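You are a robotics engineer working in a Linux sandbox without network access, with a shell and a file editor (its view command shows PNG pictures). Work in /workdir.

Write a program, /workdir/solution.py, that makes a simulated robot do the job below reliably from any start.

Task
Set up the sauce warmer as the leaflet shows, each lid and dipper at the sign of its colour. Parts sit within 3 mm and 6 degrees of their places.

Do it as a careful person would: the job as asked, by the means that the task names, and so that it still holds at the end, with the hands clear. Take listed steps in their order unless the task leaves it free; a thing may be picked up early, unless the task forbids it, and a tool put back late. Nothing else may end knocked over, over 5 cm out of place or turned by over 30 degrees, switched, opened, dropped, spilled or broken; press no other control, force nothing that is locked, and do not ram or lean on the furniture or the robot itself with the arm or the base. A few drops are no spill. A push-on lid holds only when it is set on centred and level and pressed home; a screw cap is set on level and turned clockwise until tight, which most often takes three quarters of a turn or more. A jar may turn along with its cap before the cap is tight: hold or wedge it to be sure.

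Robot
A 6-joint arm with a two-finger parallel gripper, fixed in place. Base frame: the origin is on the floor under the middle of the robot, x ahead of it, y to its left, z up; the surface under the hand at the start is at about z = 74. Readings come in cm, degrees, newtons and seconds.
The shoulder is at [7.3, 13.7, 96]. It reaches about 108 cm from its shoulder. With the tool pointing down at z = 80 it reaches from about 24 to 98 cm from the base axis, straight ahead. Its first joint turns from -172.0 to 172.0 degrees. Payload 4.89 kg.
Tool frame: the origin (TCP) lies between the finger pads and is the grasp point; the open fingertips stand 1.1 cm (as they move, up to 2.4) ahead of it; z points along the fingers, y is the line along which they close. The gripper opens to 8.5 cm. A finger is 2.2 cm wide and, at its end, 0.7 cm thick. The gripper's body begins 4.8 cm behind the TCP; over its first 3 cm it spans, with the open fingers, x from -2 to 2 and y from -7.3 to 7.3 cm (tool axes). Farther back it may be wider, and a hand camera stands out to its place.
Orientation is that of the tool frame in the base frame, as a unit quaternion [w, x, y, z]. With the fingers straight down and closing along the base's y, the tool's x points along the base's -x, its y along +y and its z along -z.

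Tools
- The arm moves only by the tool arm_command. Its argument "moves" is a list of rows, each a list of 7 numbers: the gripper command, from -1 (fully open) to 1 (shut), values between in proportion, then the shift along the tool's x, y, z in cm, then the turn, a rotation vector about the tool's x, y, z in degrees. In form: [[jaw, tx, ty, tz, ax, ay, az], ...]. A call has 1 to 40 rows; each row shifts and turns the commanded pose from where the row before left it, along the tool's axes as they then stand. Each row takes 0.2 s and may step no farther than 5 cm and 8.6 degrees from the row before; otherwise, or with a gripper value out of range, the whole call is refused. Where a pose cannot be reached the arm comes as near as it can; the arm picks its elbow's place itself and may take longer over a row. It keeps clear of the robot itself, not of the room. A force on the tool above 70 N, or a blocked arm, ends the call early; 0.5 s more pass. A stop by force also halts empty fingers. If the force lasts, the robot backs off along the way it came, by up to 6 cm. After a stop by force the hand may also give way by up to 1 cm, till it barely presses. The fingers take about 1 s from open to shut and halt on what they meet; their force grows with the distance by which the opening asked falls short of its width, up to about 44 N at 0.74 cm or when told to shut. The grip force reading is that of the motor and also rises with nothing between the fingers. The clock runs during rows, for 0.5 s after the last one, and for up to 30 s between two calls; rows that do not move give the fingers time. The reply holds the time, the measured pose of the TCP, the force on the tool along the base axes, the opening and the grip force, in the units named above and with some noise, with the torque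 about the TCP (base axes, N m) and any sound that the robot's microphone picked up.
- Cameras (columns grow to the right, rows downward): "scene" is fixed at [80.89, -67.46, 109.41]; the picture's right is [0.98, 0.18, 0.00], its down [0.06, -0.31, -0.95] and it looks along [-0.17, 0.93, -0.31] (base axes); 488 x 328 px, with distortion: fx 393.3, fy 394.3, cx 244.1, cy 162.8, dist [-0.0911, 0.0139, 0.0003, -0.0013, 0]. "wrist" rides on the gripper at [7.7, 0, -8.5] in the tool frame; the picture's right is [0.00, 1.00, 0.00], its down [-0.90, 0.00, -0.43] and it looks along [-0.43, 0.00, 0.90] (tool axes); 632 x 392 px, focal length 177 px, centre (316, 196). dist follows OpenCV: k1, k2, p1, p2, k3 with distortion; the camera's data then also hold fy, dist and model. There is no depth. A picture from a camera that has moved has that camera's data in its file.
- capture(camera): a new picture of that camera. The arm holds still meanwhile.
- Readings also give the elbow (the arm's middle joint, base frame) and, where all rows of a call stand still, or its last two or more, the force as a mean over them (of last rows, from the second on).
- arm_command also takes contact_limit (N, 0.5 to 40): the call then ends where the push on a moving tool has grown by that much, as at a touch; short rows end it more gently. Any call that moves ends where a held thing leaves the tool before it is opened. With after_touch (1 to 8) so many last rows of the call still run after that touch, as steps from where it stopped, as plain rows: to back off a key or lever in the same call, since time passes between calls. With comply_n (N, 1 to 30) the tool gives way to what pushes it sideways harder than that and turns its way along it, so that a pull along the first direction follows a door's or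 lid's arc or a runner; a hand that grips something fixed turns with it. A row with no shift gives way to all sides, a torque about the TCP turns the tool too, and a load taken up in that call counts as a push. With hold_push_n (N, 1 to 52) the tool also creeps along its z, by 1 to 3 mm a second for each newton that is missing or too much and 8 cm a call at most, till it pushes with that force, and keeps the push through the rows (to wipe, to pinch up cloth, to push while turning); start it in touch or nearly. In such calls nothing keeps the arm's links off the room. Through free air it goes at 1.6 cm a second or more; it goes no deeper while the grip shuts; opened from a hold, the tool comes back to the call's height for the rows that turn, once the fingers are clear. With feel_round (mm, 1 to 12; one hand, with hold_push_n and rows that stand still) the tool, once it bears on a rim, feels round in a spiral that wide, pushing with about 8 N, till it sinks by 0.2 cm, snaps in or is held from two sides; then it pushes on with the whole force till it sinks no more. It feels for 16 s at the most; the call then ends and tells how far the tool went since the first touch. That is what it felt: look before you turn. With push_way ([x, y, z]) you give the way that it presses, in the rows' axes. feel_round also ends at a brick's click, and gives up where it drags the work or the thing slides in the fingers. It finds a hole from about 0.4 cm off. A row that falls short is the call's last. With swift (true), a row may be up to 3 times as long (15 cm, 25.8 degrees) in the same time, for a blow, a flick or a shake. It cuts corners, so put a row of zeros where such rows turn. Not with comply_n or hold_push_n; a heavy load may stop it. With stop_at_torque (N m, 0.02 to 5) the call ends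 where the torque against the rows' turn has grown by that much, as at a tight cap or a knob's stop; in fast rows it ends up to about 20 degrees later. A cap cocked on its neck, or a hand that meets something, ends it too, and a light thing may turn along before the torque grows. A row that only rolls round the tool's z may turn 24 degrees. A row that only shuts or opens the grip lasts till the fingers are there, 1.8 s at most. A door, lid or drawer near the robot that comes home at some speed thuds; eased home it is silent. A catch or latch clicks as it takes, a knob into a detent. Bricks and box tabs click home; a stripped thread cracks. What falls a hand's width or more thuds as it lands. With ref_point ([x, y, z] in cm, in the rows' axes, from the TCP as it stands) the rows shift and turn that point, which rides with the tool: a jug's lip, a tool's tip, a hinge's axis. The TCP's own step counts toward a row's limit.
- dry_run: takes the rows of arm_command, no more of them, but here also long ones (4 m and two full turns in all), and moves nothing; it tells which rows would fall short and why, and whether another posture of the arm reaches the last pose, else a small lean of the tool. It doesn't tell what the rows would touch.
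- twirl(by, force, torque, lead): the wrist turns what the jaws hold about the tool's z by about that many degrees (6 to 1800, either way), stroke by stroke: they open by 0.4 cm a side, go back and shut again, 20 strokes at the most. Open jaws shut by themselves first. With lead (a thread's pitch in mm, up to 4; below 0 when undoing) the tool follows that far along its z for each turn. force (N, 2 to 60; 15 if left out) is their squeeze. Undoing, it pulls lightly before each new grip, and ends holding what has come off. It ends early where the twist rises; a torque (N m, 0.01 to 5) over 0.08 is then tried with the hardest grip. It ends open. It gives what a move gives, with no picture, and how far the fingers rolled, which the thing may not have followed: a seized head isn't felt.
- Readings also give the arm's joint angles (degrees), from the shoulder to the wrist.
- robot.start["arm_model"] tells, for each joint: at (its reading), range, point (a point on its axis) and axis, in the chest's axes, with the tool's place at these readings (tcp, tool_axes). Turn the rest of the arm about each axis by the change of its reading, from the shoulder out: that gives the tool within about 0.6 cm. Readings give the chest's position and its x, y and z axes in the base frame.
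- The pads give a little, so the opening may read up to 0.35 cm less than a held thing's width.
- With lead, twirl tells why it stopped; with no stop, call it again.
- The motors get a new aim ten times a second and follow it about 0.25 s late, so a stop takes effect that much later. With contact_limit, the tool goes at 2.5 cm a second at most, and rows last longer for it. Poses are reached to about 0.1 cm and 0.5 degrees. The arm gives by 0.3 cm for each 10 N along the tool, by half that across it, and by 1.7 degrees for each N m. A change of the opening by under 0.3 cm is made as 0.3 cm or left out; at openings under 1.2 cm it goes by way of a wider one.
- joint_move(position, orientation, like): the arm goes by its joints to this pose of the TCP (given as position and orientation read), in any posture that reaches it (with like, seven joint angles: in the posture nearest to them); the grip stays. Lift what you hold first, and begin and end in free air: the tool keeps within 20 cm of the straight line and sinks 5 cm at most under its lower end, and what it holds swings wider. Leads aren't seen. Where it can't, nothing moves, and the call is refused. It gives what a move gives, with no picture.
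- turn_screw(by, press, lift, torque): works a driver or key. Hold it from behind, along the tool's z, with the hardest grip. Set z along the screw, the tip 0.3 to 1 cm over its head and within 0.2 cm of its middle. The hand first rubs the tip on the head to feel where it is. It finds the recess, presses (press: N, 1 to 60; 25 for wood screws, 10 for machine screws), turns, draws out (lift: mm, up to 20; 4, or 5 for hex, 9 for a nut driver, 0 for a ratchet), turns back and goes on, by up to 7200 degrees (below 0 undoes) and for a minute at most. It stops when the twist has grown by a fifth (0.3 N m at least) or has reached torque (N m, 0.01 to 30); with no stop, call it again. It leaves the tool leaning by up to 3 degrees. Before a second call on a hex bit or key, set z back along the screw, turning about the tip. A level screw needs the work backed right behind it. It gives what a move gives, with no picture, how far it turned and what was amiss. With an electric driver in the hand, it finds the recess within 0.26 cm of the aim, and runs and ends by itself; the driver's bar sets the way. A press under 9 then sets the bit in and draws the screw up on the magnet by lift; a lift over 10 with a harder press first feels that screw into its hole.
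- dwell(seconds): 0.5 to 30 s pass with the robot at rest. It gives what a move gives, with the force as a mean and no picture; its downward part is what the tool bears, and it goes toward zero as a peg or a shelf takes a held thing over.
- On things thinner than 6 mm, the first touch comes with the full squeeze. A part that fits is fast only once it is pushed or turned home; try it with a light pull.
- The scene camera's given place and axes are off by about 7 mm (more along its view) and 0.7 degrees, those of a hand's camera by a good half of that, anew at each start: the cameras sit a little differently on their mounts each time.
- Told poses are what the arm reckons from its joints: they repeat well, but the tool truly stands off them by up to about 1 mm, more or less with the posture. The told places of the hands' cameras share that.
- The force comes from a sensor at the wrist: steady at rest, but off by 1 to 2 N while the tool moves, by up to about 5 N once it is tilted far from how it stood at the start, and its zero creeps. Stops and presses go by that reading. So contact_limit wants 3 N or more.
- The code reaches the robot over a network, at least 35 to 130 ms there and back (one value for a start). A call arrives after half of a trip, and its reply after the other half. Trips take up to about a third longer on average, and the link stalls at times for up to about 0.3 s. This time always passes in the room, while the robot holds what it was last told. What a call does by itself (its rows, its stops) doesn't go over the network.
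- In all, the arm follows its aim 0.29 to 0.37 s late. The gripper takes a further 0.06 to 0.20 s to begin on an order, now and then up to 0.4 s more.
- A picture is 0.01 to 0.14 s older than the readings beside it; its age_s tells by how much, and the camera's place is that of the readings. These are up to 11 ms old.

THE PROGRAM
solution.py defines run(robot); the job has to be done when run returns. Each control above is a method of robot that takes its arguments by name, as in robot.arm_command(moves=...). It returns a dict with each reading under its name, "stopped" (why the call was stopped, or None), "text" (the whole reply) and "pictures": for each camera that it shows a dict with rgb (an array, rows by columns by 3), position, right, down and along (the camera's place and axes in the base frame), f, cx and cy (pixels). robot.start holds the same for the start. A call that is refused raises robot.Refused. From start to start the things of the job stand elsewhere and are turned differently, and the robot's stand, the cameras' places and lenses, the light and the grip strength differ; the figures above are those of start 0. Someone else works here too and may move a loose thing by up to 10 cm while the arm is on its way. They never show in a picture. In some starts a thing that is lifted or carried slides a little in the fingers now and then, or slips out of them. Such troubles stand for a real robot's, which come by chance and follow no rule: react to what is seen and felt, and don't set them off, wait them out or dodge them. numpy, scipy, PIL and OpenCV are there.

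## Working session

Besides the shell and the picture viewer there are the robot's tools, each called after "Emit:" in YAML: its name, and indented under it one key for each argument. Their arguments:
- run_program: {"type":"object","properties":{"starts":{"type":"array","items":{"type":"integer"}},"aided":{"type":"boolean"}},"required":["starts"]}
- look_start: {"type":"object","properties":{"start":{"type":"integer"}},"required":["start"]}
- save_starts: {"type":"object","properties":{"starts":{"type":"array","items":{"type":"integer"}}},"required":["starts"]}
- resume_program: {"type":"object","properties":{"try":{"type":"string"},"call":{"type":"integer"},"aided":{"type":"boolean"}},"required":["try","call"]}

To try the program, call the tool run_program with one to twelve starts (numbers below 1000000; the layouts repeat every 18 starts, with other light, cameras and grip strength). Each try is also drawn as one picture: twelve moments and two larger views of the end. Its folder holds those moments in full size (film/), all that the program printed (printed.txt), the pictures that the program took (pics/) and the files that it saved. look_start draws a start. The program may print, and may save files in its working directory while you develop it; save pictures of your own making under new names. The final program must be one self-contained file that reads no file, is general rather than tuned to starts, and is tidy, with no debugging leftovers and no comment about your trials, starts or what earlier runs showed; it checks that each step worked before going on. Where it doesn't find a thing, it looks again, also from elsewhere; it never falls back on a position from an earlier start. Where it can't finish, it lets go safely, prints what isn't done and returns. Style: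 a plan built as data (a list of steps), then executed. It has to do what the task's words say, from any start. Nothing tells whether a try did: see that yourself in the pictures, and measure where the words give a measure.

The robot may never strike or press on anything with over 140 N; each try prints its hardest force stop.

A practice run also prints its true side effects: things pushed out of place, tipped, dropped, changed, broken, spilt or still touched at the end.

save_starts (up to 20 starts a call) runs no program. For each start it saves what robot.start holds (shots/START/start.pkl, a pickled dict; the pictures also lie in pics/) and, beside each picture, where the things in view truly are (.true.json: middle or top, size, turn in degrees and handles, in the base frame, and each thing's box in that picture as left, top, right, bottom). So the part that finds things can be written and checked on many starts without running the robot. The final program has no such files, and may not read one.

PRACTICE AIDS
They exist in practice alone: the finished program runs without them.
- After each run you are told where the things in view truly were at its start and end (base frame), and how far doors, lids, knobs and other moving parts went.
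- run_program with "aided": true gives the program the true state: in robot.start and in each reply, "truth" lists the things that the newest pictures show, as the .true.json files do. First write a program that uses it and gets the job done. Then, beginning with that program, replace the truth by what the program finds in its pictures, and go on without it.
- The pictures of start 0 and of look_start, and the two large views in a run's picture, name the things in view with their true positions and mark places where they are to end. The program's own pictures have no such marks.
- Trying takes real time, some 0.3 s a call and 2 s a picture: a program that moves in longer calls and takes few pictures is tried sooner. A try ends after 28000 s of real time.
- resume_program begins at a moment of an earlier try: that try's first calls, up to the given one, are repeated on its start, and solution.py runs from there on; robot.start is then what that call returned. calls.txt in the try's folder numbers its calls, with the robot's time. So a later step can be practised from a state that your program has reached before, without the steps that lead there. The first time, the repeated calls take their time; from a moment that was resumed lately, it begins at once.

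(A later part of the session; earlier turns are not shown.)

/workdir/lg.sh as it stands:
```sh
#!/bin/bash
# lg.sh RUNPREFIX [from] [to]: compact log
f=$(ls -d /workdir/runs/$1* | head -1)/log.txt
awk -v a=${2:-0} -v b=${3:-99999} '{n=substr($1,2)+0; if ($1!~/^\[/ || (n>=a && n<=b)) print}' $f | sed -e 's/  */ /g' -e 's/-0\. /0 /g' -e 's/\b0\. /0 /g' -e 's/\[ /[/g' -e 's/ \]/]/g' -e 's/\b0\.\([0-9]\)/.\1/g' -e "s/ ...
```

```bash
cd /workdir; cat src/f_arm.py src/g_world.py
```

```text
# --------------------------------------------------------------------------------------- arm

class Trouble(Exception):
    """Something did not go as planned; the step may be tried again."""


class Missing(Trouble):
    """Things are not where they were thought to be."""

    def __init__(self, things, reason=None):
        super().__init__(reason or "not where it was: " + ", ".join(thing.kind.name for thing in things))
        self.things = things


def tool_pose(position, yaw, lean=(0, 0, 0)):
    """The tool pointing down, its camera behind it as seen along yaw, then leaned by a turn."""
    return shift(position) @ spin(lean) @ spin(yaw * Z) @ spin(180 * Y)


def yaw_and_lean(pose):
    lean = swing(-Z, pose[:3, 2])
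    return heading(spin(-lean) @ pose @ spin(-180 * Y)), lean


def line(start, goal, step=3.0):
    """Poses along a straight move, a step apart at most."""
    offset, turn = goal[:3, 3] - start[:3, 3], spin_of(goal @ inverse(start))
    count = int(max(norm(offset) / step, norm(turn) / min(7.5, 4 * step))) + 1
    return [nudged(start, offset * k / count, turn * k / count) for k in range(1, count + 1)]


class Links:
    """The arm's inverse kinematics in the posture it starts in: elbow up, wrist outward."""

    def __init__(self, start):
        model = start["arm_model"]
        point, axis = np.array(model["point"]) + start["chest position"], np.array(model["axis"])
        sideways, tcp = axis[1], np.add(model["tcp"], start["chest position"])

        def in_plane(vector):
            return norm(vector - sideways * (vector @ sideways))
        self.shoulder = point[0]
        self.upper, self.fore = in_plane(point[3] - point[1]), in_plane(point[4] - point[3])
        self.offset = (point[5] - point[0]) @ sideways
        self.hand = (tcp - point[5]) @ axis[6]
        self.knuckle = in_plane(tcp - self.hand * axis[6] - point[5])

    def solve(self, pose):
        """For a tool pose: room left to the arm's limits, last joint angle, points along the arm."""
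        along = pose[:3, 2]
        wrist = pose[:3, 3] - self.hand * along - self.shoulder
        turn = np.arctan2(wrist[1], wrist[0]) - np.arcsin(min(1, self.offset / np.hypot(*wrist[:2])))
        out, sideways = np.array([np.cos(turn), np.sin(turn), 0]), np.array([-np.sin(turn), np.cos(turn), 0])
        back = unit(cross(sideways, along))
        joint = wrist + self.knuckle * back
        forearm_end = joint - self.offset * sideways
        span = norm(forearm_end)
        roll = np.degrees(np.arctan2(cross(back, pose[:3, 0]) @ along, back @ pose[:3, 0]))
        room = min(self.upper + self.fore - 1.0 - span, span - 18.0, forearm_end @ out - 5.0,
                   (168 - abs(roll)) / 3, (60 - abs(angle_between(sideways, along) - 90)) / 3)
        foot = (self.upper ** 2 - self.fore ** 2 + span ** 2) / (2 * span)
        elbow = unit(forearm_end) * foot + cross(unit(forearm_end), sideways) * np.sqrt(
            max(self.upper ** 2 - foot ** 2, 0))
        points = [wrist, (wrist + joint) / 2, joint, (joint + forearm_end) / 2,
                  *np.linspace(forearm_end, elbow, 6)]
        return room, roll, np.array(points) + self.shoulder


class Arm:
    """The robot's controls in terms of poses, and its latest readings."""

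    def __init__(self, robot):
        self.robot, self.links, self.mount = robot, Links(robot.start), Mount()
        self.jaw = -1.0
        self.note(robot.start)

    def note(self, reply):
        w, x, y, z = reply["orientation"]
        self.pose = shift(reply["position"])
        self.pose[:3, :3] = Rotation.from_quat([x, y, z, w]).as_matrix()
        self.opening, self.force = reply["gripper_width"], np.array(reply["ft_force"])
        self.stopped = reply["stopped"]

    def rows(self, poses):
        steps = [inverse(a) @ b for a, b in itertools.pairwise([self.pose, *poses])]
        return [[self.jaw, *step[:3, 3].tolist(), *spin_of(step).tolist()] for step in steps]

    def can_follow(self, poses):
        some = poses[::-(len(poses) // 40 + 1)][::-1]
        return "fall short" not in self.robot.dry_run(moves=self.rows(some))["text"]

    def follow(self, poses, **options):
        """Goes through poses that lie a row apart. Tells whether it got through without a stop."""
        rows = self.rows(poses)
        for first in range(0, len(rows), 40):
            self.note(self.robot.arm_command(moves=rows[first:first + 40], **options))
            if self.stopped:
                return False
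        return True

    def glide(self, *legs, **options):
        """Goes straight from goal to goal, each given with its step. Tells whether it got through."""
        poses = [self.pose]
        for goal, step in legs:
            poses += [*line(poses[-1], goal, step), goal]
        return self.follow(poses[1:], **options)

    def settle(self, goal, points):
        """Goes to a pose near by, again and again till some points of the tool are well in line."""
        for _ in range(4):
            if norm((moved(self.pose, points) - moved(goal, points)) * (1, 1, 0.3)).max() < 0.06:
                break
            if not self.glide((goal, 0.5)):
                raise Trouble(f"the arm was stopped: {self.stopped}")

    def set_opening(self, opening):
        self.jaw = float(np.clip(1 - 2 * opening / FULL_OPENING, -1, 1))
        self.follow([self.pose, self.pose])

    def look(self):
        picture = self.robot.capture(camera="wrist")["pictures"]["wrist"]
        return View(picture, self.opening, self.mount)


# ---------------------------------------------------------------------------------- planning

AMPLE = 3.0         # clearances beyond this are not told apart
BACK_OFF = 6.0      # from here, along its axis, the tool goes straight in to a grasp
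HOVER = 1.0         # a part is lined up this far over the mouth of its seat
LINK_RADIUS = 6.0


@dataclass(eq=False)
class Thing:
    kind: Kind
    pose: np.ndarray
    place: np.ndarray = None        # where it sits in the frame of the warmer's base, once it does
    handled: bool = False

    @property
    def middle(self):
        return moved(self.pose, self.kind.shape.middle)


@dataclass(frozen=True, eq=False)
class Transfer:
    """A part's pose and its goal, each turned as suits the grasp."""
    cost: float
    thing: Thing
    grasp: Grasp
    source: np.ndarray
    goal: np.ndarray


def raised(pose, by):
    return shift(0, 0, by) @ pose


def way_in(tool, grasp):
    """The corners of the tool's way to a grasp."""
    beside = tool @ shift(grasp.sidle, 0, 0)
    return [beside @ shift(0, 0, -BACK_OFF), beside, tool]


def clearance(balls, bodies):
    """The least distance from balls (rows of x, y, z, radius) to (shape, pose) bodies."""
    least = AMPLE
    low, high = (balls[:, :3] - balls[:, 3:]).min(0), (balls[:, :3] + balls[:, 3:]).max(0)
    for shape, pose in bodies:
        middle = moved(pose, shape.middle)
        if norm(middle - np.clip(middle, low, high)) < shape.radius + least:
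            local = (balls[:, :3] - pose[:3, 3]) @ pose[:3, :3]
            near = np.maximum(shape.bounds[0] - local, local - shape.bounds[1]).max(1) < least + balls[:, 3]
            if near.any():
                least = min(least, (shape.distance(local[near]) - balls[near, 3]).min())
    return least


def placed(balls, poses):
    return np.vstack([np.c_[moved(pose, balls[:, :3]), balls[:, 3]] for pose in poses])


class World:
    """What stands where, and the grasps and routes that keep clear of it."""

    def __init__(self, links):
        self.links, self.things, self.stands = links, [], {}
        self.board = shift(0, 0, TABLE_HEIGHT + BOARD_THICKNESS)
        self.furniture = []
        self.load = self.grasp = None       # the thing in the hand, which is not among the things
        self.pedestal = blocks((0, 0, 34, 27, 0, 80), (6, 0, 17, 17, 80, 104))

    def bodies(self, *but):
        return [(thing.kind.shape, thing.pose) for thing in self.things if thing not in but] + [
            *self.stands.values()]

    def obstacles(self, *but):
        """All that the hand could hit; the robot's own pedestal comes last."""
        return [*self.bodies(*but), *((shape, self.board) for shape in self.furniture),
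                (self.pedestal, np.eye(4))]

    @property
    def carried(self):
        """The shape in the hand and its pose in the tool's frame, if there is one."""
        return self.load and (self.load.kind.shape, inverse(self.grasp.tool))

    def relocate(self, thing, pose):
        """Notes a thing's new pose; what is seated on it, or still holds it up, goes along."""
        change = pose @ inverse(thing.pose)
        for other in self.things:
            if other is thing or (thing.kind.name == "base" and other.place is not None):
                other.pose = change @ other.pose
        if thing.kind.stand and not thing.handled:
            self.stands[thing] = thing.kind.stand, pose

    def hand_clearance(self, poses, opening, bodies, load=None):
        """The clearance of the hand, of a (shape, pose) load in it and of the arm at tool poses."""
        solved = [self.links.solve(pose) for pose in poses]
        if min(room for room, _, _ in solved) < 0:
            return -1.0
        balls = hand_balls(round(opening, 1))
        if load:
            balls = np.vstack([balls, np.insert(moved(load[1], load[0].outline), 3, 0.1, axis=1)])
        links = np.insert(np.vstack([points for _, _, points in solved]), 3, LINK_RADIUS, axis=1)
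        return min(clearance(placed(balls, poses), bodies), clearance(links, bodies[:-1]))

    def cheapest(self, poses, grasp, clear, near, limit):
        """(cost, pose) for the pose of a part at which a grasp is best, or None."""
        roll_now, ranked, best = self.links.solve(near)[1], [], None
        for pose in poses:
            tool = pose @ grasp.tool
            room, roll, _ = self.links.solve(tool)
            lean = angle_between(tool[:3, 2], -Z)
            if room > 0 and lean < 70:
                ranked.append((lean / 50 + ramp(room, 4, 0) + abs(roll - roll_now) / 500, pose))
        for cost, pose in sorted(ranked, key=lambda pair: pair[0]):
            if cost >= limit:
                break
            room = clear(pose)
            cost += 5 * ramp(room, 1.3, 0) ** 2
            if room > 0.12 and cost < limit:
                limit, best = cost, (cost, pose)
        return best

    def pick_clearance(self, thing, grasp, pose):
        tool, own = pose @ grasp.tool, [(thing.kind.shape, pose)]
        far, beside, _ = way_in(tool, grasp)
        way = [tool, beside, beside @ shift(0, 0, -2), beside @ shift(0, 0, -4), far]
        if clearance(placed(hand_balls(round(grasp.opening, 1)), way), own) < min(
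                0.15, (grasp.opening - grasp.width) / 4):
            return -1.0
        way += [raised(start, by) for start in (far, tool) for by in (3, 7)]
        return self.hand_clearance(way, grasp.opening, self.obstacles(thing))

    def place_clearance(self, thing, grasp, goal):
        tool = raised(goal @ grasp.tool, thing.kind.drop)
        way = [tool @ shift(0, 0, -by) for by in (0, 2, 4, BACK_OFF)] + [raised(tool, by) for by in (2, 5, 9)]
        allowance = 1.0 if thing.kind.drop else 0.0     # these fingertips end just over the plate
        return min(self.hand_clearance(way[:1], grasp.opening, self.obstacles(thing)) * (1 + 5 * allowance),
                   self.hand_clearance(way[1:], grasp.opening, self.obstacles(thing)))

    def best_goal(self, thing, grasp, goals, near, limit=np.inf):
        return self.cheapest(goals, grasp, functools.partial(self.place_clearance, thing, grasp), near, limit)

    def transfer(self, thing, goals, near, tried=()):
        """The best way to take a part to one of some poses, or None; tried grasps come last."""
        best, limit, sources = None, np.inf, thing.kind.equivalents(thing.pose)
        costs = {grasp: grasp.cost + 1.5 * tried.count(grasp) for grasp in thing.kind.grasps}
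        for grasp, cost in sorted(costs.items(), key=lambda pair: pair[1]):
            pick = cost < limit and self.cheapest(
                sources, grasp, functools.partial(self.pick_clearance, thing, grasp), near, limit - cost)
            put = pick and self.best_goal(thing, grasp, goals, pick[1] @ grasp.tool, limit - cost - pick[0])
            if put:
                limit = cost + pick[0] + put[0]
                best = Transfer(limit, thing, grasp, pick[1], put[1])
        return best

    def free_spots(self, thing):
        """Places on the board with room round them, those in easy reach first."""
        spots, bodies = [], self.bodies(thing)
        for x, y in itertools.product(range(-36, 37, 3), range(-11, 12, 3)):
            spot = self.board @ shift(x, y, 0)
            room = min(11, *(shape.distance(moved(inverse(pose), [spot[:3, 3] + Z]))[0]
                             for shape, pose in bodies))
            reach = norm((spot[:3, 3] - self.links.shoulder)[:2])
            spots.append((abs(reach - 60) / 8 + abs(y) / 8 - room, spot))
        chosen = []
        for _, spot in sorted(spots, key=lambda pair: pair[0]):
            if len(chosen) < 3 and all(gap(spot, other)[0] > 10 for other in chosen):
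                chosen.append(spot)
        return chosen

    def resting_poses(self, thing, turn, spot):
        """Poses, headed every way, in which a part can lie at a spot without touching anything."""
        shape, pose = thing.kind.shape, spin(turn)
        pose = shift(-moved(pose, shape.middle) * (1, 1, 0) - moved(pose, shape.outline)[:, 2].min() * Z) @ pose
        poses = [spot @ spin(yaw * Z) @ pose for yaw in range(0, 360, 20)]
        return [pose for pose in poses
                if clearance(np.insert(moved(pose, shape.outline), 3, 0, axis=1), self.bodies(thing)) > 1.5
                and (abs(moved(inverse(self.board) @ pose, shape.outline)[:, :2]) < BOARD_SIZE / 2 - 1).all()]

    def detour(self, thing, near, tried=()):
        """A transfer to a free spot, where a part stands more upright or is easier to stand up."""
        kind, tilt = thing.kind, angle_between(thing.pose[:3, 2], Z)
        for spot in self.free_spots(thing):
            for turn in [0 * X] + [turn for turn in kind.tumbles if 0 < norm(turn) < tilt - 45]:
                transfer = self.transfer(thing, self.resting_poses(thing, turn, spot), near, tried)
                if transfer:
                    return transfer
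            upright, pose = self.resting_poses(thing, 0 * X, spot), thing.pose
            goals = []
            for goal in self.resting_poses(thing, spin_of(inverse(self.board) @ pose), spot)[::2]:
                thing.pose = goal
                onward = self.transfer(thing, upright[::2], near)
                goals += [(onward.cost, goal)] if onward else []
            thing.pose = pose
            for slack in (0.5, np.inf):
                transfer = goals and self.transfer(
                    thing, [goal for cost, goal in goals if cost < min(goals, key=lambda g: g[0])[0] + slack],
                    near, tried)
                if transfer:
                    return transfer
        return None

    def traverse(self, start, goal, curved):
        """Poses a row apart; the wrist turns the way in which its last joint has room."""
        ends = np.array([start[:3, 3], goal[:3, 3]]) - self.links.shoulder
        bearings, radii = np.degrees(np.arctan2(ends[:, 1], ends[:, 0])), norm(ends[:, :2])
        (yaw, lean), (last_yaw, last_lean) = yaw_and_lean(start), yaw_and_lean(goal)
        turn = bearings[1] - bearings[0] - (self.links.solve(goal)[1] - self.links.solve(start)[1])
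        turn += wrapped(last_yaw - yaw - turn)
        length = norm(ends[1] - ends[0]) * (1.3 if curved else 1)
        count = int(max(length / 3.5, (abs(turn) + norm(last_lean - lean)) / 7.5)) + 1
        poses = []
        for part in np.arange(1, count + 1) / count:
            mix = np.array([1 - part, part])
            at = moved(spin(mix @ bearings * Z), (mix @ radii, 0, mix @ ends[:, 2])) if curved else mix @ ends
            poses.append(tool_pose(at + self.links.shoulder, yaw + part * turn, mix @ [lean, last_lean]))
        return poses

    def above(self, pose, height):
        """A tool pose at a height: straight over one or, if that is out of reach, back along its axis."""
        rise = height - pose[2, 3]
        if self.links.solve(raised(pose, rise))[0] > 0:
            return raised(pose, rise)
        return pose @ shift(0, 0, rise / pose[2, 2])

    def routes(self, start, goal, opening, bodies, load=None):
        """Lists of poses that lead up, across and down to a goal, the lowest that are clear first."""
        margin, floor = 1.5 if load else 2.5, max(start[2, 3], goal[2, 3])
        for height, curved in itertools.product(floor + np.arange(0, 36, 2.5), (False, True)):
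            first, last = self.above(start, height), self.above(goal, height)
            across = self.traverse(first, last, curved)
            if all(self.hand_clearance(across[k::4], opening, bodies, load) > margin
                   for k in range(min(4, len(across)))):
                yield [*line(start, first), first, *across, last, *line(last, goal), goal]
```

```bash
cd /workdir; cat src/h_scout.py src/m_worker.py src/p_plan.py src/r_run.py
```

```text
def travel(arm, world, goal):
    """Takes the hand, and what it holds, to a pose by a clear route."""
    routes = world.routes(arm.pose, goal, arm.opening, world.obstacles(), world.carried)
    route = next(filter(arm.can_follow, itertools.islice(routes, 8)), None)
    if route is None:
        raise Trouble("there is no clear route")
    if not arm.follow(route):
        raise Trouble(f"the arm was stopped on its way: {arm.stopped}")


# ----------------------------------------------------------------------------------- looking

RESTING = (0.1, 0.1, 0.03, 0.5, 0.5, 1.5)         # how a thing may have moved on what it rests on


class Scout:
    """Looks for things with the hand camera, and keeps the world's account of them true."""

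    def __init__(self, arm, world):
        self.arm, self.world, self.kinds, self.base = arm, world, make_kinds(), None

    def look_at(self, spot, distance, turn=0, lean=0):
        """The view down on a point in the board's frame, in a list that is empty if none can be had."""
        world, arm = self.world, self.arm
        target, yaw = moved(world.board, spot), heading(world.board) + 90 + turn
        outward = cross(unit((target - arm.links.shoulder) * (1, 1, 0)), Z)
        for back, tilt in itertools.product((0, 6, 12), (0, 10, -10, 20, -20, 30, -30, 40, 50)):
            pose = tool_pose(target, yaw, tilt * outward - lean * spin(yaw * Z)[:3, 1])
            pose = pose @ shift(-2, 0, -CAMERA_IN_TOOL[2, 3] - distance - back)
            if world.hand_clearance([pose], arm.opening, world.obstacles(), world.carried) > 2.7:
                with contextlib.suppress(Trouble):
                    travel(arm, world, pose)
                    view = arm.look()
                    view.carried = [(world.carried[0], arm.pose @ world.carried[1])] if world.load else []
                    return [view]
        return []

    def survey(self, xs, ys, distance=32):
        """Views down on a grid of points in the board's frame."""
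        return [view for row, y in enumerate(ys) for x in xs[::(-1) ** row]
                for view in self.look_at((x, y, 0), distance)]

    def find_board(self):
        """Finds the board from high up, turning to either side until it shows; gives the views."""
        world, shape, views = self.world, board_shape(), []
        ahead = np.degrees(np.arctan2(self.arm.pose[1, 3], self.arm.pose[0, 3]))
        for bearing in ahead + np.array([0, 30, -30, 60, -60, 90, -90]):
            travel(self.arm, world, tool_pose(moved(spin(bearing * Z), (48, 0, TABLE_HEIGHT + 48)), bearing))
            views.append(self.arm.look())
            if len(views) >= 3:
                sweep = Sweep(views, world.board, (-60, -110), (120, 110), 1.0)
                for guess in sweep.guesses(shape, [spin(yaw * Z) for yaw in range(0, 180, 2)], 1):
                    found = fitted(shape, guess, views, give=(5, 5, 0.1, 0.1, 0.1, 5), reaches=(6, 4, 3, 2))
                    if found.support > 0.1:
                        pose = found.pose
                        world.board = pose if pose[:2, 1] @ pose[:2, 3] > 0 else pose @ spin(180 * Z)
                        world.furniture = [table_shape()]
                        return views
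        raise Trouble("the board is not to be seen")

    def find_base(self, views):
        """Finds the warmer's base, and on it how the camera truly sits; gives the near views."""
        world, kind = self.world, self.kinds["base"]
        for shifted in (0, 8, -8):
            if shifted:
                views += self.survey((shifted - 15, shifted + 15), (shifted, 0), 38)
            found = search(Sweep(views, world.board, (-45, -25), (45, 30), 0.4), kind, kind.rests, 1, [])
            if found:
                x, y, _ = moved(inverse(world.board), found[0].pose[:3, 3])
                near = [view for turn, lean in ((0, -8), (-60, 15), (-120, 15), (0, 25), (60, 15), (120, 15))
                        for view in self.look_at((x, y - 1.5, DECK), 24, turn, lean)]
                pose = calibrate(self.arm.mount, kind.shape, found[0].pose, near + views)
                if match(kind.shape, pose, near).support > 0.5:
                    self.base = Thing(kind, pose)
                    world.things.append(self.base)
                    return near
                self.arm.mount.pose = np.eye(4)
        raise Trouble("the warmer's base is not to be seen")

    def search(self, sweep, kind, count, *but):
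        """The poses of up to count parts of a kind, standing or else fallen over."""
        others = self.world.bodies(*but)
        found = search(sweep, kind, kind.rests, count, others, kind.stand)
        if len(found) < count:
            fallen = [(turn, height) for turn in kind.tumbles for height in (0, -BOARD_THICKNESS)]
            found = search(sweep, kind, [*kind.rests, *fallen], count, others)
        return [candidate.pose for candidate in found]

    def find_all(self, wanted):
        """Finds the board, the base, the leaflet and the parts, whose kinds wanted counts."""
        world, board = self.world, board_shape()
        high = self.find_board()
        views = self.survey((-36, -12, 12, 36), (-11, 12))
        views += self.find_base(views)[1::2]
        world.board = fit(board, world.board, views, world.bodies(), give=(3, 3, 0.5, 0.1, 0.1, 3),
                          reaches=(6, 4, 3, 2, 1.5))
        world.board[2, 3] = self.base.pose[2, 3] - 0.1
        missing = wanted + collections.Counter(["leaflet"])
        for margin in (0, 10, 20):
            if margin:
                views += self.survey((-40 - margin, -20, 0, 20, 40 + margin), (-18, margin / 2 + 8), 30 + margin)
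            sweep = Sweep(views, world.board, (-56 - margin, -22), (56 + margin, 38 + margin))
            coarse = Sweep(views + high, world.board, (-50, 10), (50, 70), 0.5)
            for name, kind in self.kinds.items():
                if missing[name]:
                    for pose in self.search(coarse if name == "leaflet" else sweep, kind, missing[name]):
                        world.things.append(Thing(kind, pose))
                        world.relocate(world.things[-1], pose)
                        missing[name] -= 1
            if not missing.total():
                return
        raise Trouble("not to be seen: " + ", ".join(missing.elements()))

    def find_again(self, thing):
        """Looks for a thing round where it was, then farther off."""
        world, views = self.world, []
        stand = world.stands.pop(thing, None)
        x, y, _ = moved(inverse(world.board), thing.middle)
        for spread, distance in ((7, 29), (14, 34), (30, 38)):
            views += self.survey((x - spread, x + spread), np.clip((y - spread, y + spread), -20, 20), distance)
            reach = 2 * spread + thing.kind.shape.radius
            sweep = Sweep(views, world.board, (x - reach, max(y - reach, -24)), (x + reach, y + reach),
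                          0.5 if thing.kind.shape.radius > 20 else 0.25)
            riders = [other for other in world.things if thing is self.base and other.place is not None]
            for pose in self.search(sweep, thing.kind, 1, thing, *riders):
                if stand:
                    world.stands[thing] = stand
                world.relocate(thing, pose)
                return
        raise Trouble(f"the {thing.kind.name} is not to be seen any more")

    def refit(self, thing, views, give=RESTING):
        """Fits a thing to views near its known pose; tells whether it is there."""
        shape = thing.kind.shape
        found = fitted(shape, thing.pose, views, self.world.bodies(thing), give=give, reaches=(3, 2, 1.5, 1.2))
        there = found.support > SURE and norm(moved(found.pose, shape.middle) - thing.middle) < 0.6
        if there:
            self.world.relocate(thing, found.pose)
        return there

    def has_left(self, thing, view):
        """Whether a view shows a loose thing's spot well, and the thing not on it."""
        shape, others = thing.kind.shape, self.world.bodies(thing)
        if norm(thing.middle - view.eye) > 30 + shape.radius:
            return False
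        found = fitted(shape, thing.pose, [view], others, give=RESTING, reaches=(3, 1.5))
        return found.shown > 0.25 and found.edges + 0.15 * found.colours < 0.3

    def confirm(self, thing, view):
        """Makes sure that a thing and the loose ones round it are where they were."""
        gone = [] if self.refit(thing, [view]) else [thing]
        gone += [other for other in self.world.things
                 if other is not thing and other.place is None and self.has_left(other, view)]
        if gone:
            raise Missing(gone)


# ---------------------------------------------------------------------------------- handling

SQUEEZE = 0.8       # the fingers are told to close this much farther than the part is wide
ATTEMPTS = 10
TOLERANCE = (0.3, 6.0)


class Worker:
    """Carries out the steps of a plan."""

    def __init__(self, robot):
        self.arm = Arm(robot)
        self.world = World(self.arm.links)
        self.scout = Scout(self.arm, self.world)
        self.seated = {}        # step's name: the thing that was put there
        self.hold = None        # the load's pose in the tool's frame since it was gripped or last slid

    def tool_for(self, pose, over=0.0):
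        """The tool's pose that holds the load some way over a pose."""
        return raised(pose @ self.world.grasp.tool, over)

    def holds(self):
        """Whether something keeps the fingers from closing as far as they are told to."""
        return self.arm.opening > max(self.world.grasp.width - SQUEEZE, 0) + 0.15

    def pick(self, transfer):
        """Goes to a part, looks at it from near by, grips it and lifts it."""
        arm, world, thing, grasp = self.arm, self.world, transfer.thing, transfer.grasp
        thing.pose = transfer.source
        arm.set_opening(grasp.opening)
        travel(arm, world, way_in(thing.pose @ grasp.tool, grasp)[0])
        self.scout.confirm(thing, arm.look())
        far, beside, tool = way_in(thing.pose @ grasp.tool, grasp)
        if not arm.glide((far, 0.5), (beside, 0.4), (tool, 0.3), contact_limit=8):
            arm.glide((far, 1))
            raise Missing([thing], "the fingers met something")
        arm.set_opening(grasp.width - SQUEEZE)
        world.things.remove(thing)
        world.load, world.grasp, self.hold = thing, grasp, inverse(grasp.tool)
        thing.place, thing.handled = None, True
        if not self.holds() or arm.opening > grasp.width + 0.4:
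            self.release()
            raise Missing([thing], "the fingers did not close on it as they should")
        arm.glide((raised(tool, 2), 0.4), (raised(tool, 4), 1))

    def check_hold(self):
        """Sees how the part now sits in the fingers; gives the view."""
        arm, world, kind = self.arm, self.world, self.world.load.kind
        if not self.holds():
            raise Trouble("it slipped out of the fingers")
        view, shape = arm.look(), kind.in_hand or kind.shape
        guess = slide(shape, arm.pose @ self.hold, view, arm.pose)
        slid = np.greater(gap(arm.pose @ self.hold, guess), (0.2, 2.5)).any()
        found = fitted(shape, guess if slid else arm.pose @ self.hold, [view], world.bodies(),
                       reaches=(2, 1.5, 1.2), give=(0.1, 0.03, 0.07, 0.5, 2, 0.5), axes=arm.pose[:3, :3])
        if found.edges < 0.15:
            raise Trouble("it is not to be seen in the fingers")
        if slid:
            self.hold = inverse(arm.pose) @ found.pose
        world.grasp = dataclasses.replace(world.grasp, tool=inverse(found.pose) @ arm.pose)
        view.carried = [(kind.shape, found.pose)]
        return view

    def release(self):
        """Opens the fingers and draws the hand back."""
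        arm, world = self.arm, self.world
        world.load.pose = arm.pose @ inverse(world.grasp.tool)
        world.things.append(world.load)
        world.load = None
        arm.set_opening(world.grasp.opening)
        arm.glide((arm.pose @ shift(0, 0, -2), 0.4), (arm.pose @ shift(0, 0, -BACK_OFF), 1.5))

    def seat(self, step):
        """The step's place, shifted and turned as far as the parts that carry it stand off theirs."""
        base, pose = self.scout.base.pose, self.scout.base.pose @ step.place
        due, found = [], []
        for carrier in map(self.seated.get, step.onto):
            anchor = np.clip((inverse(carrier.place) @ step.place)[:3, 3], *carrier.kind.shape.bounds)
            due.append(moved(base @ carrier.place, anchor) * (1, 1, 0))
            found.append(moved(carrier.pose, anchor) * (1, 1, 0))
        if not due:
            return pose
        return nudged(pose, np.mean(found, 0) - np.mean(due, 0), swing(due[-1] - due[0], found[-1] - found[0]))

    def choose_goal(self, goals):
        best = self.world.best_goal(self.world.load, self.world.grasp, goals, self.arm.pose)
        if best is None:
            raise Trouble("as it is held, it cannot be put down there")
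        return best[1]

    def aim(self, step, turned):
        """The part's goal, as a view shows both the part and its seat."""
        view = self.check_hold()
        self.scout.confirm(self.scout.base, view)
        for name in step.onto:
            self.scout.refit(self.seated[name], [view])
        return self.seat(step) @ turned

    def line_up(self, step, turned):
        """Brings the part just over its seat; gives its goal."""
        kind = self.world.load.kind
        self.arm.glide((self.tool_for(self.aim(step, turned), kind.entry + HOVER / 2), 0.5))
        goal = self.aim(step, turned)
        foot = kind.shape.outline[kind.shape.outline[:, 2] < 0.01]
        self.arm.settle(self.tool_for(goal, kind.entry + HOVER / 2), moved(self.world.carried[1], foot))
        return goal

    def lower(self, goal):
        """Lowers the part until it touches, or as far as the fingers have room."""
        depth = (self.tool_for(goal, self.world.load.kind.drop or -0.4) - self.arm.pose)[2, 3]
        self.arm.glide((raised(self.arm.pose, depth), 0.12), contact_limit=4)

    def is_home(self, goal):
        """Whether the part in the hand is down in its seat, by the arm's own reckoning."""
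        kind = self.world.load.kind
        x, y, z = (self.arm.pose @ self.world.carried[1] - goal)[:3, 3]
        return np.hypot(x, y) < 0.4 and z - kind.drop < min(0.55 * kind.entry, 0.45)

    def insert(self, step):
        """Carries the part to the step's place, lowers it into its seat and lets it go."""
        arm, thing, kind = self.arm, self.world.load, self.world.load.kind
        self.check_hold()
        goal = self.choose_goal(kind.equivalents(self.seat(step)))
        turned = inverse(self.seat(step)) @ goal
        travel(arm, self.world, self.tool_for(goal, kind.entry + 2 * HOVER))
        for attempt in range(4):
            goal = self.line_up(step, turned)
            self.lower(goal)
            if attempt and not self.is_home(goal):
                arm.follow([arm.pose] * 3, hold_push_n=8, feel_round=3, push_way=(-Z @ arm.pose[:3, :3]).tolist())
            if self.is_home(goal):
                self.release()
                thing.pose, thing.place, self.seated[step.name] = goal, step.place @ turned, thing
                return
            arm.glide((raised(arm.pose, (self.tool_for(goal, kind.entry + HOVER) - arm.pose)[2, 3]), 0.3))
        raise Trouble("it does not go into its seat")

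    def set_down(self, goal):
        """Carries the part to a free spot and leaves it there."""
        thing = self.world.load
        self.check_hold()
        travel(self.arm, self.world, self.tool_for(goal, 2 * HOVER))
        self.check_hold()
        self.arm.glide((self.tool_for(goal, HOVER), 0.5))
        self.lower(goal)
        self.release()
        if not self.scout.refit(thing, [self.arm.look()], (0.3, 0.3, 0.2, 5, 5, 5)):
            raise Missing([thing], "it did not stay as it was put down")

    def sits(self, step, views):
        """Whether views show the step's part within the tolerance of its place."""
        thing, scout = self.seated.get(step.name), self.scout
        if thing is None or thing.place is None:
            return False
        if not scout.refit(thing, views, (0.1, 0.1, 0.05, 1, 1, 3)):
            raise Missing([thing])
        off = inverse(scout.base.pose @ thing.place) @ thing.pose
        turn = norm(spin_of(off)) if thing.kind.symmetry else angle_between(off[:3, 2], Z)
        return norm(moved(off, thing.kind.shape.middle) - thing.kind.shape.middle) < TOLERANCE[0] and turn < TOLERANCE[1]

    def fetch(self, step, tried):
        """Picks up a part for the step or, if no grasp would bring it there, moves it to where one will."""
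        world, kind, near = self.world, self.scout.kinds[step.kind], self.arm.pose
        things = [self.seated[step.name]] if step.name in self.seated else [
            thing for thing in world.things if thing.kind is kind and thing not in self.seated.values()]
        goals = kind.equivalents(self.seat(step))
        direct = [transfer for thing in things if (transfer := world.transfer(thing, goals, near, tried))]
        transfer = min(direct, key=lambda option: option.cost) if direct else next(
            filter(None, (world.detour(thing, near, tried) for thing in things)), None)
        if transfer is None:
            raise Missing(things, "no grasp is clear")
        tried.append(transfer.grasp)
        self.pick(transfer)
        if not direct:
            self.set_down(transfer.goal)

    def attempt(self, step, tried):
        if not self.world.load:
            self.fetch(step, tried)
        if not self.world.load:
            return False
        self.insert(step)
        view = self.arm.look()
        self.scout.refit(self.scout.base, [view])
        return self.sits(step, [view])

    def recover(self, trouble):
        """Finds again what is no longer where it was."""
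        lost = list(getattr(trouble, "things", []))
        if self.world.load and not self.holds():
            lost.append(self.world.load)
            self.release()
        for thing in lost:
            self.scout.find_again(thing)

    def carry_out(self, step):
        """Tells whether the step's part sits in its place in the end."""
        tried, trouble = [], None
        for _ in range(ATTEMPTS):
            try:
                if trouble:
                    self.recover(trouble)
                trouble = None
                if self.attempt(step, tried):
                    return True
            except Trouble as error:
                print(f"{step.name}: {error}")
                trouble = error
        return False


# -------------------------------------------------------------------------------------- plan

@dataclass(frozen=True, eq=False)
class Step:
    """One part to put in its place, given in the frame of the warmer's base."""
    name: str
    kind: str
    place: np.ndarray
    onto: tuple = ()        # the steps whose parts carry this one; without any, the base does


def make_plan():
    """The leaflet's steps. Seen from the signs, its colours run yellow, green, red."""
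    places = (("left", -PITCH, "yellow"), ("middle", 0, "green"), ("right", PITCH, "red"))
    plate_top = DECK + PANEL_HEIGHT + PLATE_THICKNESS
    pot_top = plate_top + RIM_THICKNESS
    return [
        *(Step(f"{side} candle", "candle", shift(x, CANDLE_Y, DECK)) for side, x, _ in places),
        Step("left panel", "panel", shift(-PANEL_X, CANDLE_Y, DECK)),
        Step("right panel", "panel", shift(PANEL_X, CANDLE_Y, DECK)),
        Step("top plate", "plate", shift(0, CANDLE_Y, DECK + PANEL_HEIGHT), ("left panel", "right panel")),
        *(Step(f"{side} pot", "pot", shift(x, CANDLE_Y, pot_top - POT_HEIGHT), ("top plate",))
          for side, x, _ in places),
        *(Step(f"{colour} lid", f"{colour} lid", shift(x, CANDLE_Y, pot_top - LID_PLUG), (f"{side} pot",))
          for side, x, colour in places),
        *(Step(f"{colour} dipper", f"{colour} dipper", shift(x, DIPPER_Y, DECK)) for _, x, colour in places),
        *(Step(f"{colour} sign", f"{colour} sign", shift(x, SIGN_Y, DECK)) for _, x, colour in places)]




def run(robot):
    plan, worker = make_plan(), Worker(robot)
    worker.scout.find_all(collections.Counter(step.kind for step in plan))
    for step in plan:
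        if not worker.carry_out(step):
            print("not done:", step.name)
            break
    worker.arm.glide((raised(worker.arm.pose, 15), 3))
```

```bash
cd /workdir; cat src/x_debug.py pic.py show.py
```

```text
# ---- development only
import pickle, time, os, sys, traceback
np.set_printoptions(precision=2, suppress=True, linewidth=200)
_L = open('log.txt', 'w', buffering=1); _S = dict(n=0, W=None, step='', fits=[], calls=0, done=[], troubles=0)
_RES = open('/workdir/resume.txt').read().strip() if os.path.exists('/workdir/resume.txt') else None
_MAXT = int(open('/workdir/maxtrouble.txt').read()) if os.path.exists('/workdir/maxtrouble.txt') else 999
def LOG(*a): print(f"[{_S['calls']}]", *a, file=_L)
_KEYS = 'clock,position,orientation,ft_force,mean force,wrist_torque,gripper_width,grip_force,joint angles,elbow,joints allow a turn about the tool\'s z of,chest position,chest axes'.split(',')
class _Robot:
    def __init__(s, r, start): s.r = r; s.start = start
    def __getattr__(s, n):
        def f(**k):
            rep = getattr(s.r, n)(**k); _S['calls'] += 1
            if n == 'arm_command':
                _S['rep'] = rep; extra = [l for l in rep['text'].strip().split('\n') if l.split(':')[0] not in _KEYS and not l.startswith('stopped')]
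                if extra or rep['stopped'] and 'as much as was asked' not in rep['stopped']: LOG('   CMD', {a: b for a, b in k.items() if a != 'moves'}, rep['stopped'], '|', extra)
            if n == 'dry_run' and 'fall short' in rep['text']: LOG('   DRY', rep['text'][:300])
            return rep
        return f
_look = Arm.look
def look(s):
    v = _look(s); v.n = _S['calls']; v.opening = s.opening; v.tool = s.pose; return v
Arm.look = look
def rel(a, b, shape):
    d = inverse(a) @ b; return f"{moved(d, shape.middle) - shape.middle} {spin_of(d).round(1)}"
def keep(tag, thing, views, before, pose=None):
    W = _S['W']; _S['fits'].append(dict(tag=tag, step=_S['step'], kind=thing.kind.name, before=before, pose=(thing.pose if pose is None else pose).copy(), views=[(v.n, v.opening, v.tool) for v in views], mount=W.arm.mount.pose, board=W.world.board, place=thing.place,
        carried=[(W.world.load.kind.name, p) for _, p in views[0].carried if W.world.load and thing is not W.world.load],
        others=[(t.kind.name, t.pose.copy()) for t in W.world.things if t is not thing], stands=[(t.kind.name, p) for t, (_, p) in W.world.stands.items()]))
def wrap(cls, name):
    def deco(g):
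        f = getattr(cls, name); setattr(cls, name, lambda s, *a, **k: g(f, s, *a, **k))
    return deco
def mm(m): return f'e{m.edges:.2f} c{m.colours:.1f} s{m.shown:.1f}'
@wrap(Scout, 'refit')
def _(f, s, thing, views, *a, **k):
    b = thing.pose.copy(); r = f(s, thing, views, *a, **k); m = match(thing.kind.shape, thing.pose, views, s.world.bodies(thing))
    keep('refit', thing, views, b)
    if not r or gap(b, thing.pose)[0] > .1 or m.support < .45: LOG('  refit', thing.kind.name, r, mm(m), rel(b, thing.pose, thing.kind.shape))
    return r
@wrap(Scout, 'has_left')
def _(f, s, thing, view):
    r = f(s, thing, view)
    if r: LOG('  LEFT', thing.kind.name, mm(match(thing.kind.shape, thing.pose, [view], s.world.bodies(thing)))); keep('left', thing, [view], thing.pose)
    return r
@wrap(Worker, 'check_hold')
def _(f, s):
    b = s.arm.pose @ s.hold; h = s.hold; v = f(s); t = s.world.load; c, v.carried = v.carried, []; p = c[0][1]; m = match(t.kind.in_hand or t.kind.shape, p, [v], s.world.bodies()); keep('hold', t, [v], b, p); v.carried = c
    R = s.arm.pose[:3, :3]; LOG('  hold' if h is s.hold else '  SLID', f'w{s.arm.opening:.2f}', mm(m), (p - b)[:3, 3] @ R, (spin_of(p @ inverse(b)) @ R).round(1)); return v
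@wrap(Worker, 'pick')
def _(f, s, T):
    g = T.grasp; a, b = T.source @ g.tool, T.goal @ g.tool
    LOG(f"{_S['step']}: pick at {moved(inverse(s.world.board), T.thing.middle).round(1)} tilt {angle_between(T.source[:3,2],Z):.0f} cost {T.cost:.1f} w{g.width} lean {angle_between(a[:3,2],-Z):.0f}/{angle_between(b[:3,2],-Z):.0f} clr {s.world.pick_clearance(T.thing,g,T.source):.1f}/{s.world.place_clearance(T.thing,g,T.goal):.1f}")
    return f(s, T)
@wrap(Worker, 'is_home')
def _(f, s, goal):
    r = f(s, goal); LOG('  home', r, (s.arm.pose @ s.world.carried[1] - goal)[:3, 3] @ s.scout.base.pose[:3, :3], 'stopped' if s.arm.stopped else 'no stop'); return r
@wrap(Worker, 'sits')
def _(f, s, step, views):
    r = f(s, step, views); t = s.seated.get(step.name)
    if t is not None and t.place is not None: LOG('  SITS', step.name, r, rel(s.scout.base.pose @ t.place, t.pose, t.kind.shape))
    return r
def dump(s):
    w = s.world; T = w.things + ([w.load] if w.load else [])
    pickle.dump(dict(things=[(t.kind.name, t.pose, t.place, t.handled) for t in T], stands={T.index(t): p for t, (_, p) in w.stands.items()}, board=w.board, mount=s.arm.mount.pose, jaw=s.arm.jaw,
        seated={n: T.index(t) for n, t in s.seated.items()}, done=_S['done'], calls=_S['calls'], start={k: v for k, v in s.arm.robot.start.items() if k != 'pictures'}, rep={k: v for k, v in _S['rep'].items() if k != 'pictures'},
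        load=w.load and (w.grasp.tool, w.grasp.width, w.grasp.cost, w.grasp.sidle, s.hold)), open(f"state{_S['calls']}.pkl", 'wb'))
def restore(s, D):
    w = s.world; T = [Thing(s.scout.kinds[n], p, pl, h) for n, p, pl, h in D['things']]; w.things = list(T); s.scout.base = [t for t in T if t.kind.name == 'base'][0]
    w.stands = {T[i]: (T[i].kind.stand, p) for i, p in D['stands'].items()}; w.board = D['board']; w.furniture = [table_shape()]; s.arm.mount.pose = D['mount']; s.arm.jaw = D['jaw']; s.arm.note(D['rep'])
    s.seated = {n: T[i] for n, i in D['seated'].items()}; _S['done'] = D['done']; _S['calls'] = D['calls']; _S['rep'] = D['rep']
    if D['load']: w.load = w.things.pop(); w.grasp = Grasp(*D['load'][:4]); s.hold = D['load'][4]
@wrap(Worker, 'attempt')
def _(f, s, *a):
    dump(s); return f(s, *a)
@wrap(Worker, 'carry_out')
def _(f, s, step):
    if _RES and step.name in _S['done']: return True
    _S['step'] = step.name; r = f(s, step)
    if r: _S['done'].append(step.name)
    return r
@wrap(Worker, 'recover')
def _(f, s, tr):
    LOG(' TROUBLE', tr); _S['troubles'] += 1
    if _S['troubles'] > _MAXT: raise KeyboardInterrupt
    return f(s, tr)
@wrap(Worker, '__init__')
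def _(f, s, r):
    _S['W'] = s; return f(s, r)
@wrap(Scout, 'find_again')
def _(f, s, t, *a):
    b = t.middle; r = f(s, t, *a); LOG('  found again', t.kind.name, moved(inverse(s.world.board), b).round(1), '->', moved(inverse(s.world.board), t.middle).round(1), f'tilt {angle_between(t.pose[:3,2],Z):.0f}'); return r
@wrap(Scout, 'find_all')
def _(f, s, w):
    if _RES: return restore(_S['W'], pickle.load(open('/workdir/' + _RES, 'rb')))
    r = f(s, w); LOG('board', s.world.board[:3, 3], round(heading(s.world.board), 1), 'mount', s.arm.mount.pose[:3, 3], spin_of(s.arm.mount.pose), 'base', s.base.pose[:3, 3], spin_of(spin(-heading(s.base.pose) * Z) @ s.base.pose)); return r
_search = search
def search(sweep, kind, rests, count, *a, **k):
    t = time.process_time(); r = _search(sweep, kind, rests, count, *a, **k)
    if len(r) < count or min(x.support for x in r) < .5 or _S['step']: LOG('  search', kind.name, len(rests), [mm(x) for x in r], f'{time.process_time()-t:.0f}s')
    return r
_run = run
def run(robot):
    t = time.time()
    try: _run(_Robot(robot, pickle.load(open('/workdir/' + _RES, 'rb'))['start'] if _RES else robot.start))
    except KeyboardInterrupt: LOG('too many troubles')
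    except Exception: LOG(traceback.format_exc()); raise
    finally:
        pickle.dump(_S['fits'], open('fits.pkl', 'wb')); LOG('END', f'{time.time()-t:.0f}s real, cpu {time.process_time():.0f}s, clock', _S['rep'].get('clock'))
# pic.py RUN cols scale call...: montage of the wrist pictures taken at these calls
import sys,glob,cv2,numpy as np
d=glob.glob(f'/workdir/runs/{sys.argv[1]}*/')[0]; cols,s=int(sys.argv[2]),float(sys.argv[3])
caps=[int(l.split()[0]) for l in open(d+'calls.txt') if 'capture' in l]; files=sorted((f for f in glob.glob(d+'pics/*_wrist.png') if '/000_' not in f),key=lambda f:int(f.split('/')[-1].split('_')[0])); caps=caps[-len(files):]
ims=[]
for n in map(int,sys.argv[4:]):
    i=int(np.argmin(abs(np.array(caps)-n))); im=cv2.resize((255*(cv2.imread(files[i])/255.)**.8).astype(np.uint8),None,fx=s,fy=s,interpolation=cv2.INTER_AREA if s<1 else cv2.INTER_CUBIC); cv2.putText(im,str(caps[i]),(3,14),0,.5,(0,255,255),1); ims.append(im)
while len(ims)%cols: ims.append(ims[0]*0)
cv2.imwrite('/workdir/v/a.png',np.vstack([np.hstack(ims[i:i+cols]) for i in range(0,len(ims),cols)]))
# show.py RUN idx...|tag=.. : overlays of the logged fits
from dev import *
kinds=make_kinds()
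def fits(run): return pickle.load(open(glob.glob(f'/workdir/runs/{run}*/fits.pkl')[0],'rb'))
def views(run,F):
    d=glob.glob(f'/workdir/runs/{run}*/')[0]; m=Mount(); m.pose=F['mount']; out=[]
    caps=[int(l.split()[0]) for l in open(d+'calls.txt') if 'capture' in l]; files=sorted(glob.glob(d+'pics/*_wrist.png'),key=lambda f:int(f.split('/')[-1].split('_')[0])); files=[f for f in files if '/000_' not in f]
    for n,op,tool in F['views']:
        v=View(loadpic(files[caps.index(n)][:-4]),op,m); v.tool=tool; v.n=n; out.append(v)
    return out
def others(F): return [(kinds[n].shape,p) for n,p in F['others']]+[(kinds[n].stand,p) for n,p in F['stands']]
if __name__=='__main__':
    run=sys.argv[1]; A=fits(run); ims=[]
    for a in sys.argv[2:]:
        n,_,kind=a.partition(':')
        for F in [F for F in A if F['views'][-1][0]==int(n) and (kind in F['kind'])][:1]:
            v=views(run,F)[-1]; im=overlay(v,[(kinds[F['kind']].shape,F['pose'])],pad=25,size=(500,400)); cv2.putText(im,f"{n} {F['tag']} {F['kind']}",(3,14),0,.5,(0,255,255),1); ims.append(im)
    grid(ims,min(3,len(ims)))
```

```bash
cd /workdir; ./lg.sh 016_start2 120; echo ------; ./lg.sh 016_start4 120; ls runs/016_start4*
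```

```text
[120] hold w0.47 e0.29 c1.0 s0.7 [-.04 0 -.02] [0 0 0.]
[122] home False [-.02 -.01 2.] stopped
[124] hold w0.47 e0.29 c1.0 s0.7 [-.04 0 -.02] [0 .1 0]
[126] hold w0.47 e0.23 c1.0 s0.7 [-.02 0 -.01] [0 .3 0]
[127] home True [.01 -.07 .12] stopped
[127] home True [.01 -.07 .12] stopped
[130] SITS left panel True [.07 .01 0] [0 .6 -1.]
[130] right panel: pick at [20.8 10.8 4.7] tilt 1 cost .1 w0.5 lean 1/0 clr 2.6/3.0
[138] hold w0.47 e0.31 c1.0 s0.7 [-.02 0 -.02] [0 0 -0.]
[141] hold w0.47 e0.45 c1.0 s0.7 [-.07 0 -.02] [0 -.3 0]
[143] hold w0.47 e0.47 c1.0 s0.8 [.01 0 -.01] [0 0 -0.]
[146] home False [-.01 -.01 1.95] stopped
[148] hold w0.47 e0.47 c1.0 s0.7 [.01 0 -.01] [0 -.1 0]
[150] hold w0.47 e0.40 c1.0 s0.8 [0 0 -.01] [0 .1 0]
[152] home True [.01 -.03 .08] stopped
[152] home True [.01 -.03 .08] stopped
[155] SITS right panel True [.01 0 0] [.2 .5 -.8]
[155] top plate: pick at [-25.5 0 1.9] tilt 0 cost 1.0 w1.95 lean 0/0 clr .8/3.0
[162] CMD {} stopped in row 11: the held thing left the tool| []
[162] TROUBLE it slipped out of the fingers
[176] search plate 1 ['e0.94 c1.0 s1.5'] 1s
[176] found again plate [-25.5 .1 6.] -> [-25.4 .1 2.] tilt 0
[176] top plate: pick at [-25.4 .1 2.] tilt 0 cost 1.0 w1.95 lean 0/0 clr .8/3.0
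[184] SLID w1.55 e0.33 c0.9 s0.4 [0 0 .55] [-.2 3.2 .8]
[186] CMD {} stopped in row 5: the held thing left the tool| []
[186] TROUBLE the arm was stopped on its way: stopped in row 5: the held thing left the tool
[200] search plate 1 ['e0.93 c1.0 s1.5'] 2s
[200] found again plate [-24.5 .4 13.3] -> [-25.4 -2.8 2.] tilt 0
[200] TROUBLE no grasp is clear
[212] search plate 1 ['e0.93 c1.0 s1.5'] 2s
[212] found again plate [-25.4 -2.8 2.] -> [-25.4 -2.8 2.] tilt 0
[212] TROUBLE no grasp is clear
[224] search plate 1 ['e0.93 c1.0 s1.5'] 2s
[224] found again plate [-25.4 -2.8 2.] -> [-25.4 -2.8 1.9] tilt 0
[224] TROUBLE no grasp is clear
[224] too many troubles
[224] END 457s real, cpu 66s, clock 382.8
------
[120] home True [.03 -.01 .17] stopped
[123] SITS left panel True [.01 -.01 0] [.1 0 -.5]
[123] right panel: pick at [20.8 10.8 4.7] tilt 0 cost .1 w0.5 lean 0/0 clr 1.3/3.0
[131] hold w0.48 e0.48 c1.0 s0.7 [0 0 0.] [0 .1 0]
[134] hold w0.48 e0.44 c1.0 s0.7 [0 0 -.01] [0 0 0.]
[134] refit base True e0.78 c1.0 s0.5 [-.08 0 .03] [0 .4 .1]
[136] hold w0.48 e0.49 c1.0 s0.7 [-.03 0 -.04] [0 -.2 0]
[141] home True [.06 -.02 .15] stopped
[144] SITS right panel True [.01 .03 0] [-.2 -.4 -.6]
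[144] top plate: pick at [-25.5 0 2.] tilt 0 cost .9 w1.95 lean 0/0 clr .8/3.0
[152] TROUBLE it is not to be seen in the fingers
[153] TROUBLE it is not to be seen in the fingers
[154] TROUBLE it is not to be seen in the fingers
[155] TROUBLE it is not to be seen in the fingers
[156] TROUBLE it is not to be seen in the fingers
[156] too many troubles
[156] END 357s real, cpu 55s, clock 279.4
calls.txt
film
film.png
fits.pkl
log.txt
pics
printed.txt
solution.py
state104.pkl
state123.pkl
state144.pkl
state152.pkl
state153.pkl
state154.pkl
state155.pkl
state51.pkl
state69.pkl
state86.pkl
```

```bash
cd /workdir; python3 pic.py 016_start4 2 1 149 152 156 144; sed -n 140,160p runs/016_start4*/calls.txt | cut -c1-200; cat dev.py | head -80
```

```text
140 253.7 s arm_command
141 259.0 s arm_command
142 260.5 s arm_command
143 263.1 s arm_command
144 263.2 s capture
145 265.1 s arm_command
146 265.2 s dry_run
147 269.9 s arm_command
148 270.0 s capture
149 274.9 s arm_command
150 276.6 s arm_command
151 279.4 s arm_command
152 279.5 s capture
153 280.3 s capture
154 280.8 s capture
155 281.3 s capture
156 281.8 s capture
import glob,pickle,sys,json,time
for f in sorted(glob.glob('/workdir/src/[a-s]_*.py')): exec(compile(open(f).read(),f,'exec'))
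np.set_printoptions(precision=2,suppress=True,linewidth=160)
def loadpic(base):
    j=json.load(open(base+'.json')); j['rgb']=cv2.imread(base+'.png')[:,:,::-1].copy(); return j
def truth(s):
    T=[]
    for c in ('scene','wrist'):
        for t in json.load(open(f'/workdir/shots/{s%18}/pics/000_{c}.true.json'))['things']:
            if not any(u['centre']==t['centre'] for u in T): T.append(t)
    return T
def true_board(s):
    t=[t for t in truth(s) if t['name'].startswith('red sambal')][0]
    g=[t for t in truth(s) if t['name'].startswith('yellow dhal')][0]
    return shift(*t['centre'][:2],75)@spin(t['yaw']*Z)@shift(-20,12.5,0)
def overlay(v,bodies,s=4,pad=12,size=None,crop=True):
    uv=np.vstack([v.project(moved(pose,v.edges_of(shape,pose,[])[0]))[0] for shape,pose in bodies])
    if crop and len(uv): l,t_=np.maximum(uv.min(0)-pad,0).astype(int); r,b=(uv.max(0)+pad).astype(int)
    else: l=t_=0; r=b=1000
    im=v.rgb[t_:b,l:r,::-1]
    if size: s=min(size[0]/im.shape[1],size[1]/im.shape[0])
    im=cv2.resize((255*(im/255.)**.7).astype(np.uint8),None,fx=s,fy=s,interpolation=cv2.INTER_CUBIC)
    for u in uv: cv2.circle(im,tuple(int(x) for x in ((u-[l,t_]+.5)*s-.5).round()),1 if s>2.6 else 0,(255,0,255),-1)
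    if size:
        o=np.zeros((size[1],size[0],3),np.uint8); h,w=im[:size[1],:size[0]].shape[:2]; o[:h,:w]=im[:h,:w]; im=o
    return im
def grid(ims,cols,out='/workdir/v/a.png'):
    ims=list(ims)
    while len(ims)%cols: ims.append(ims[0]*0)
    cv2.imwrite(out,np.vstack([np.hstack(ims[i:i+cols]) for i in range(0,len(ims),cols)]))
def survey(s):
    d=pickle.load(open(f'/workdir/sv/{s}.pkl','rb')); m=Mount()
    return d['B'],m,{tag:[View(p,w,m) for t,p,w in d['out'] if t==tag] for tag in ('high','survey','cal')}
```

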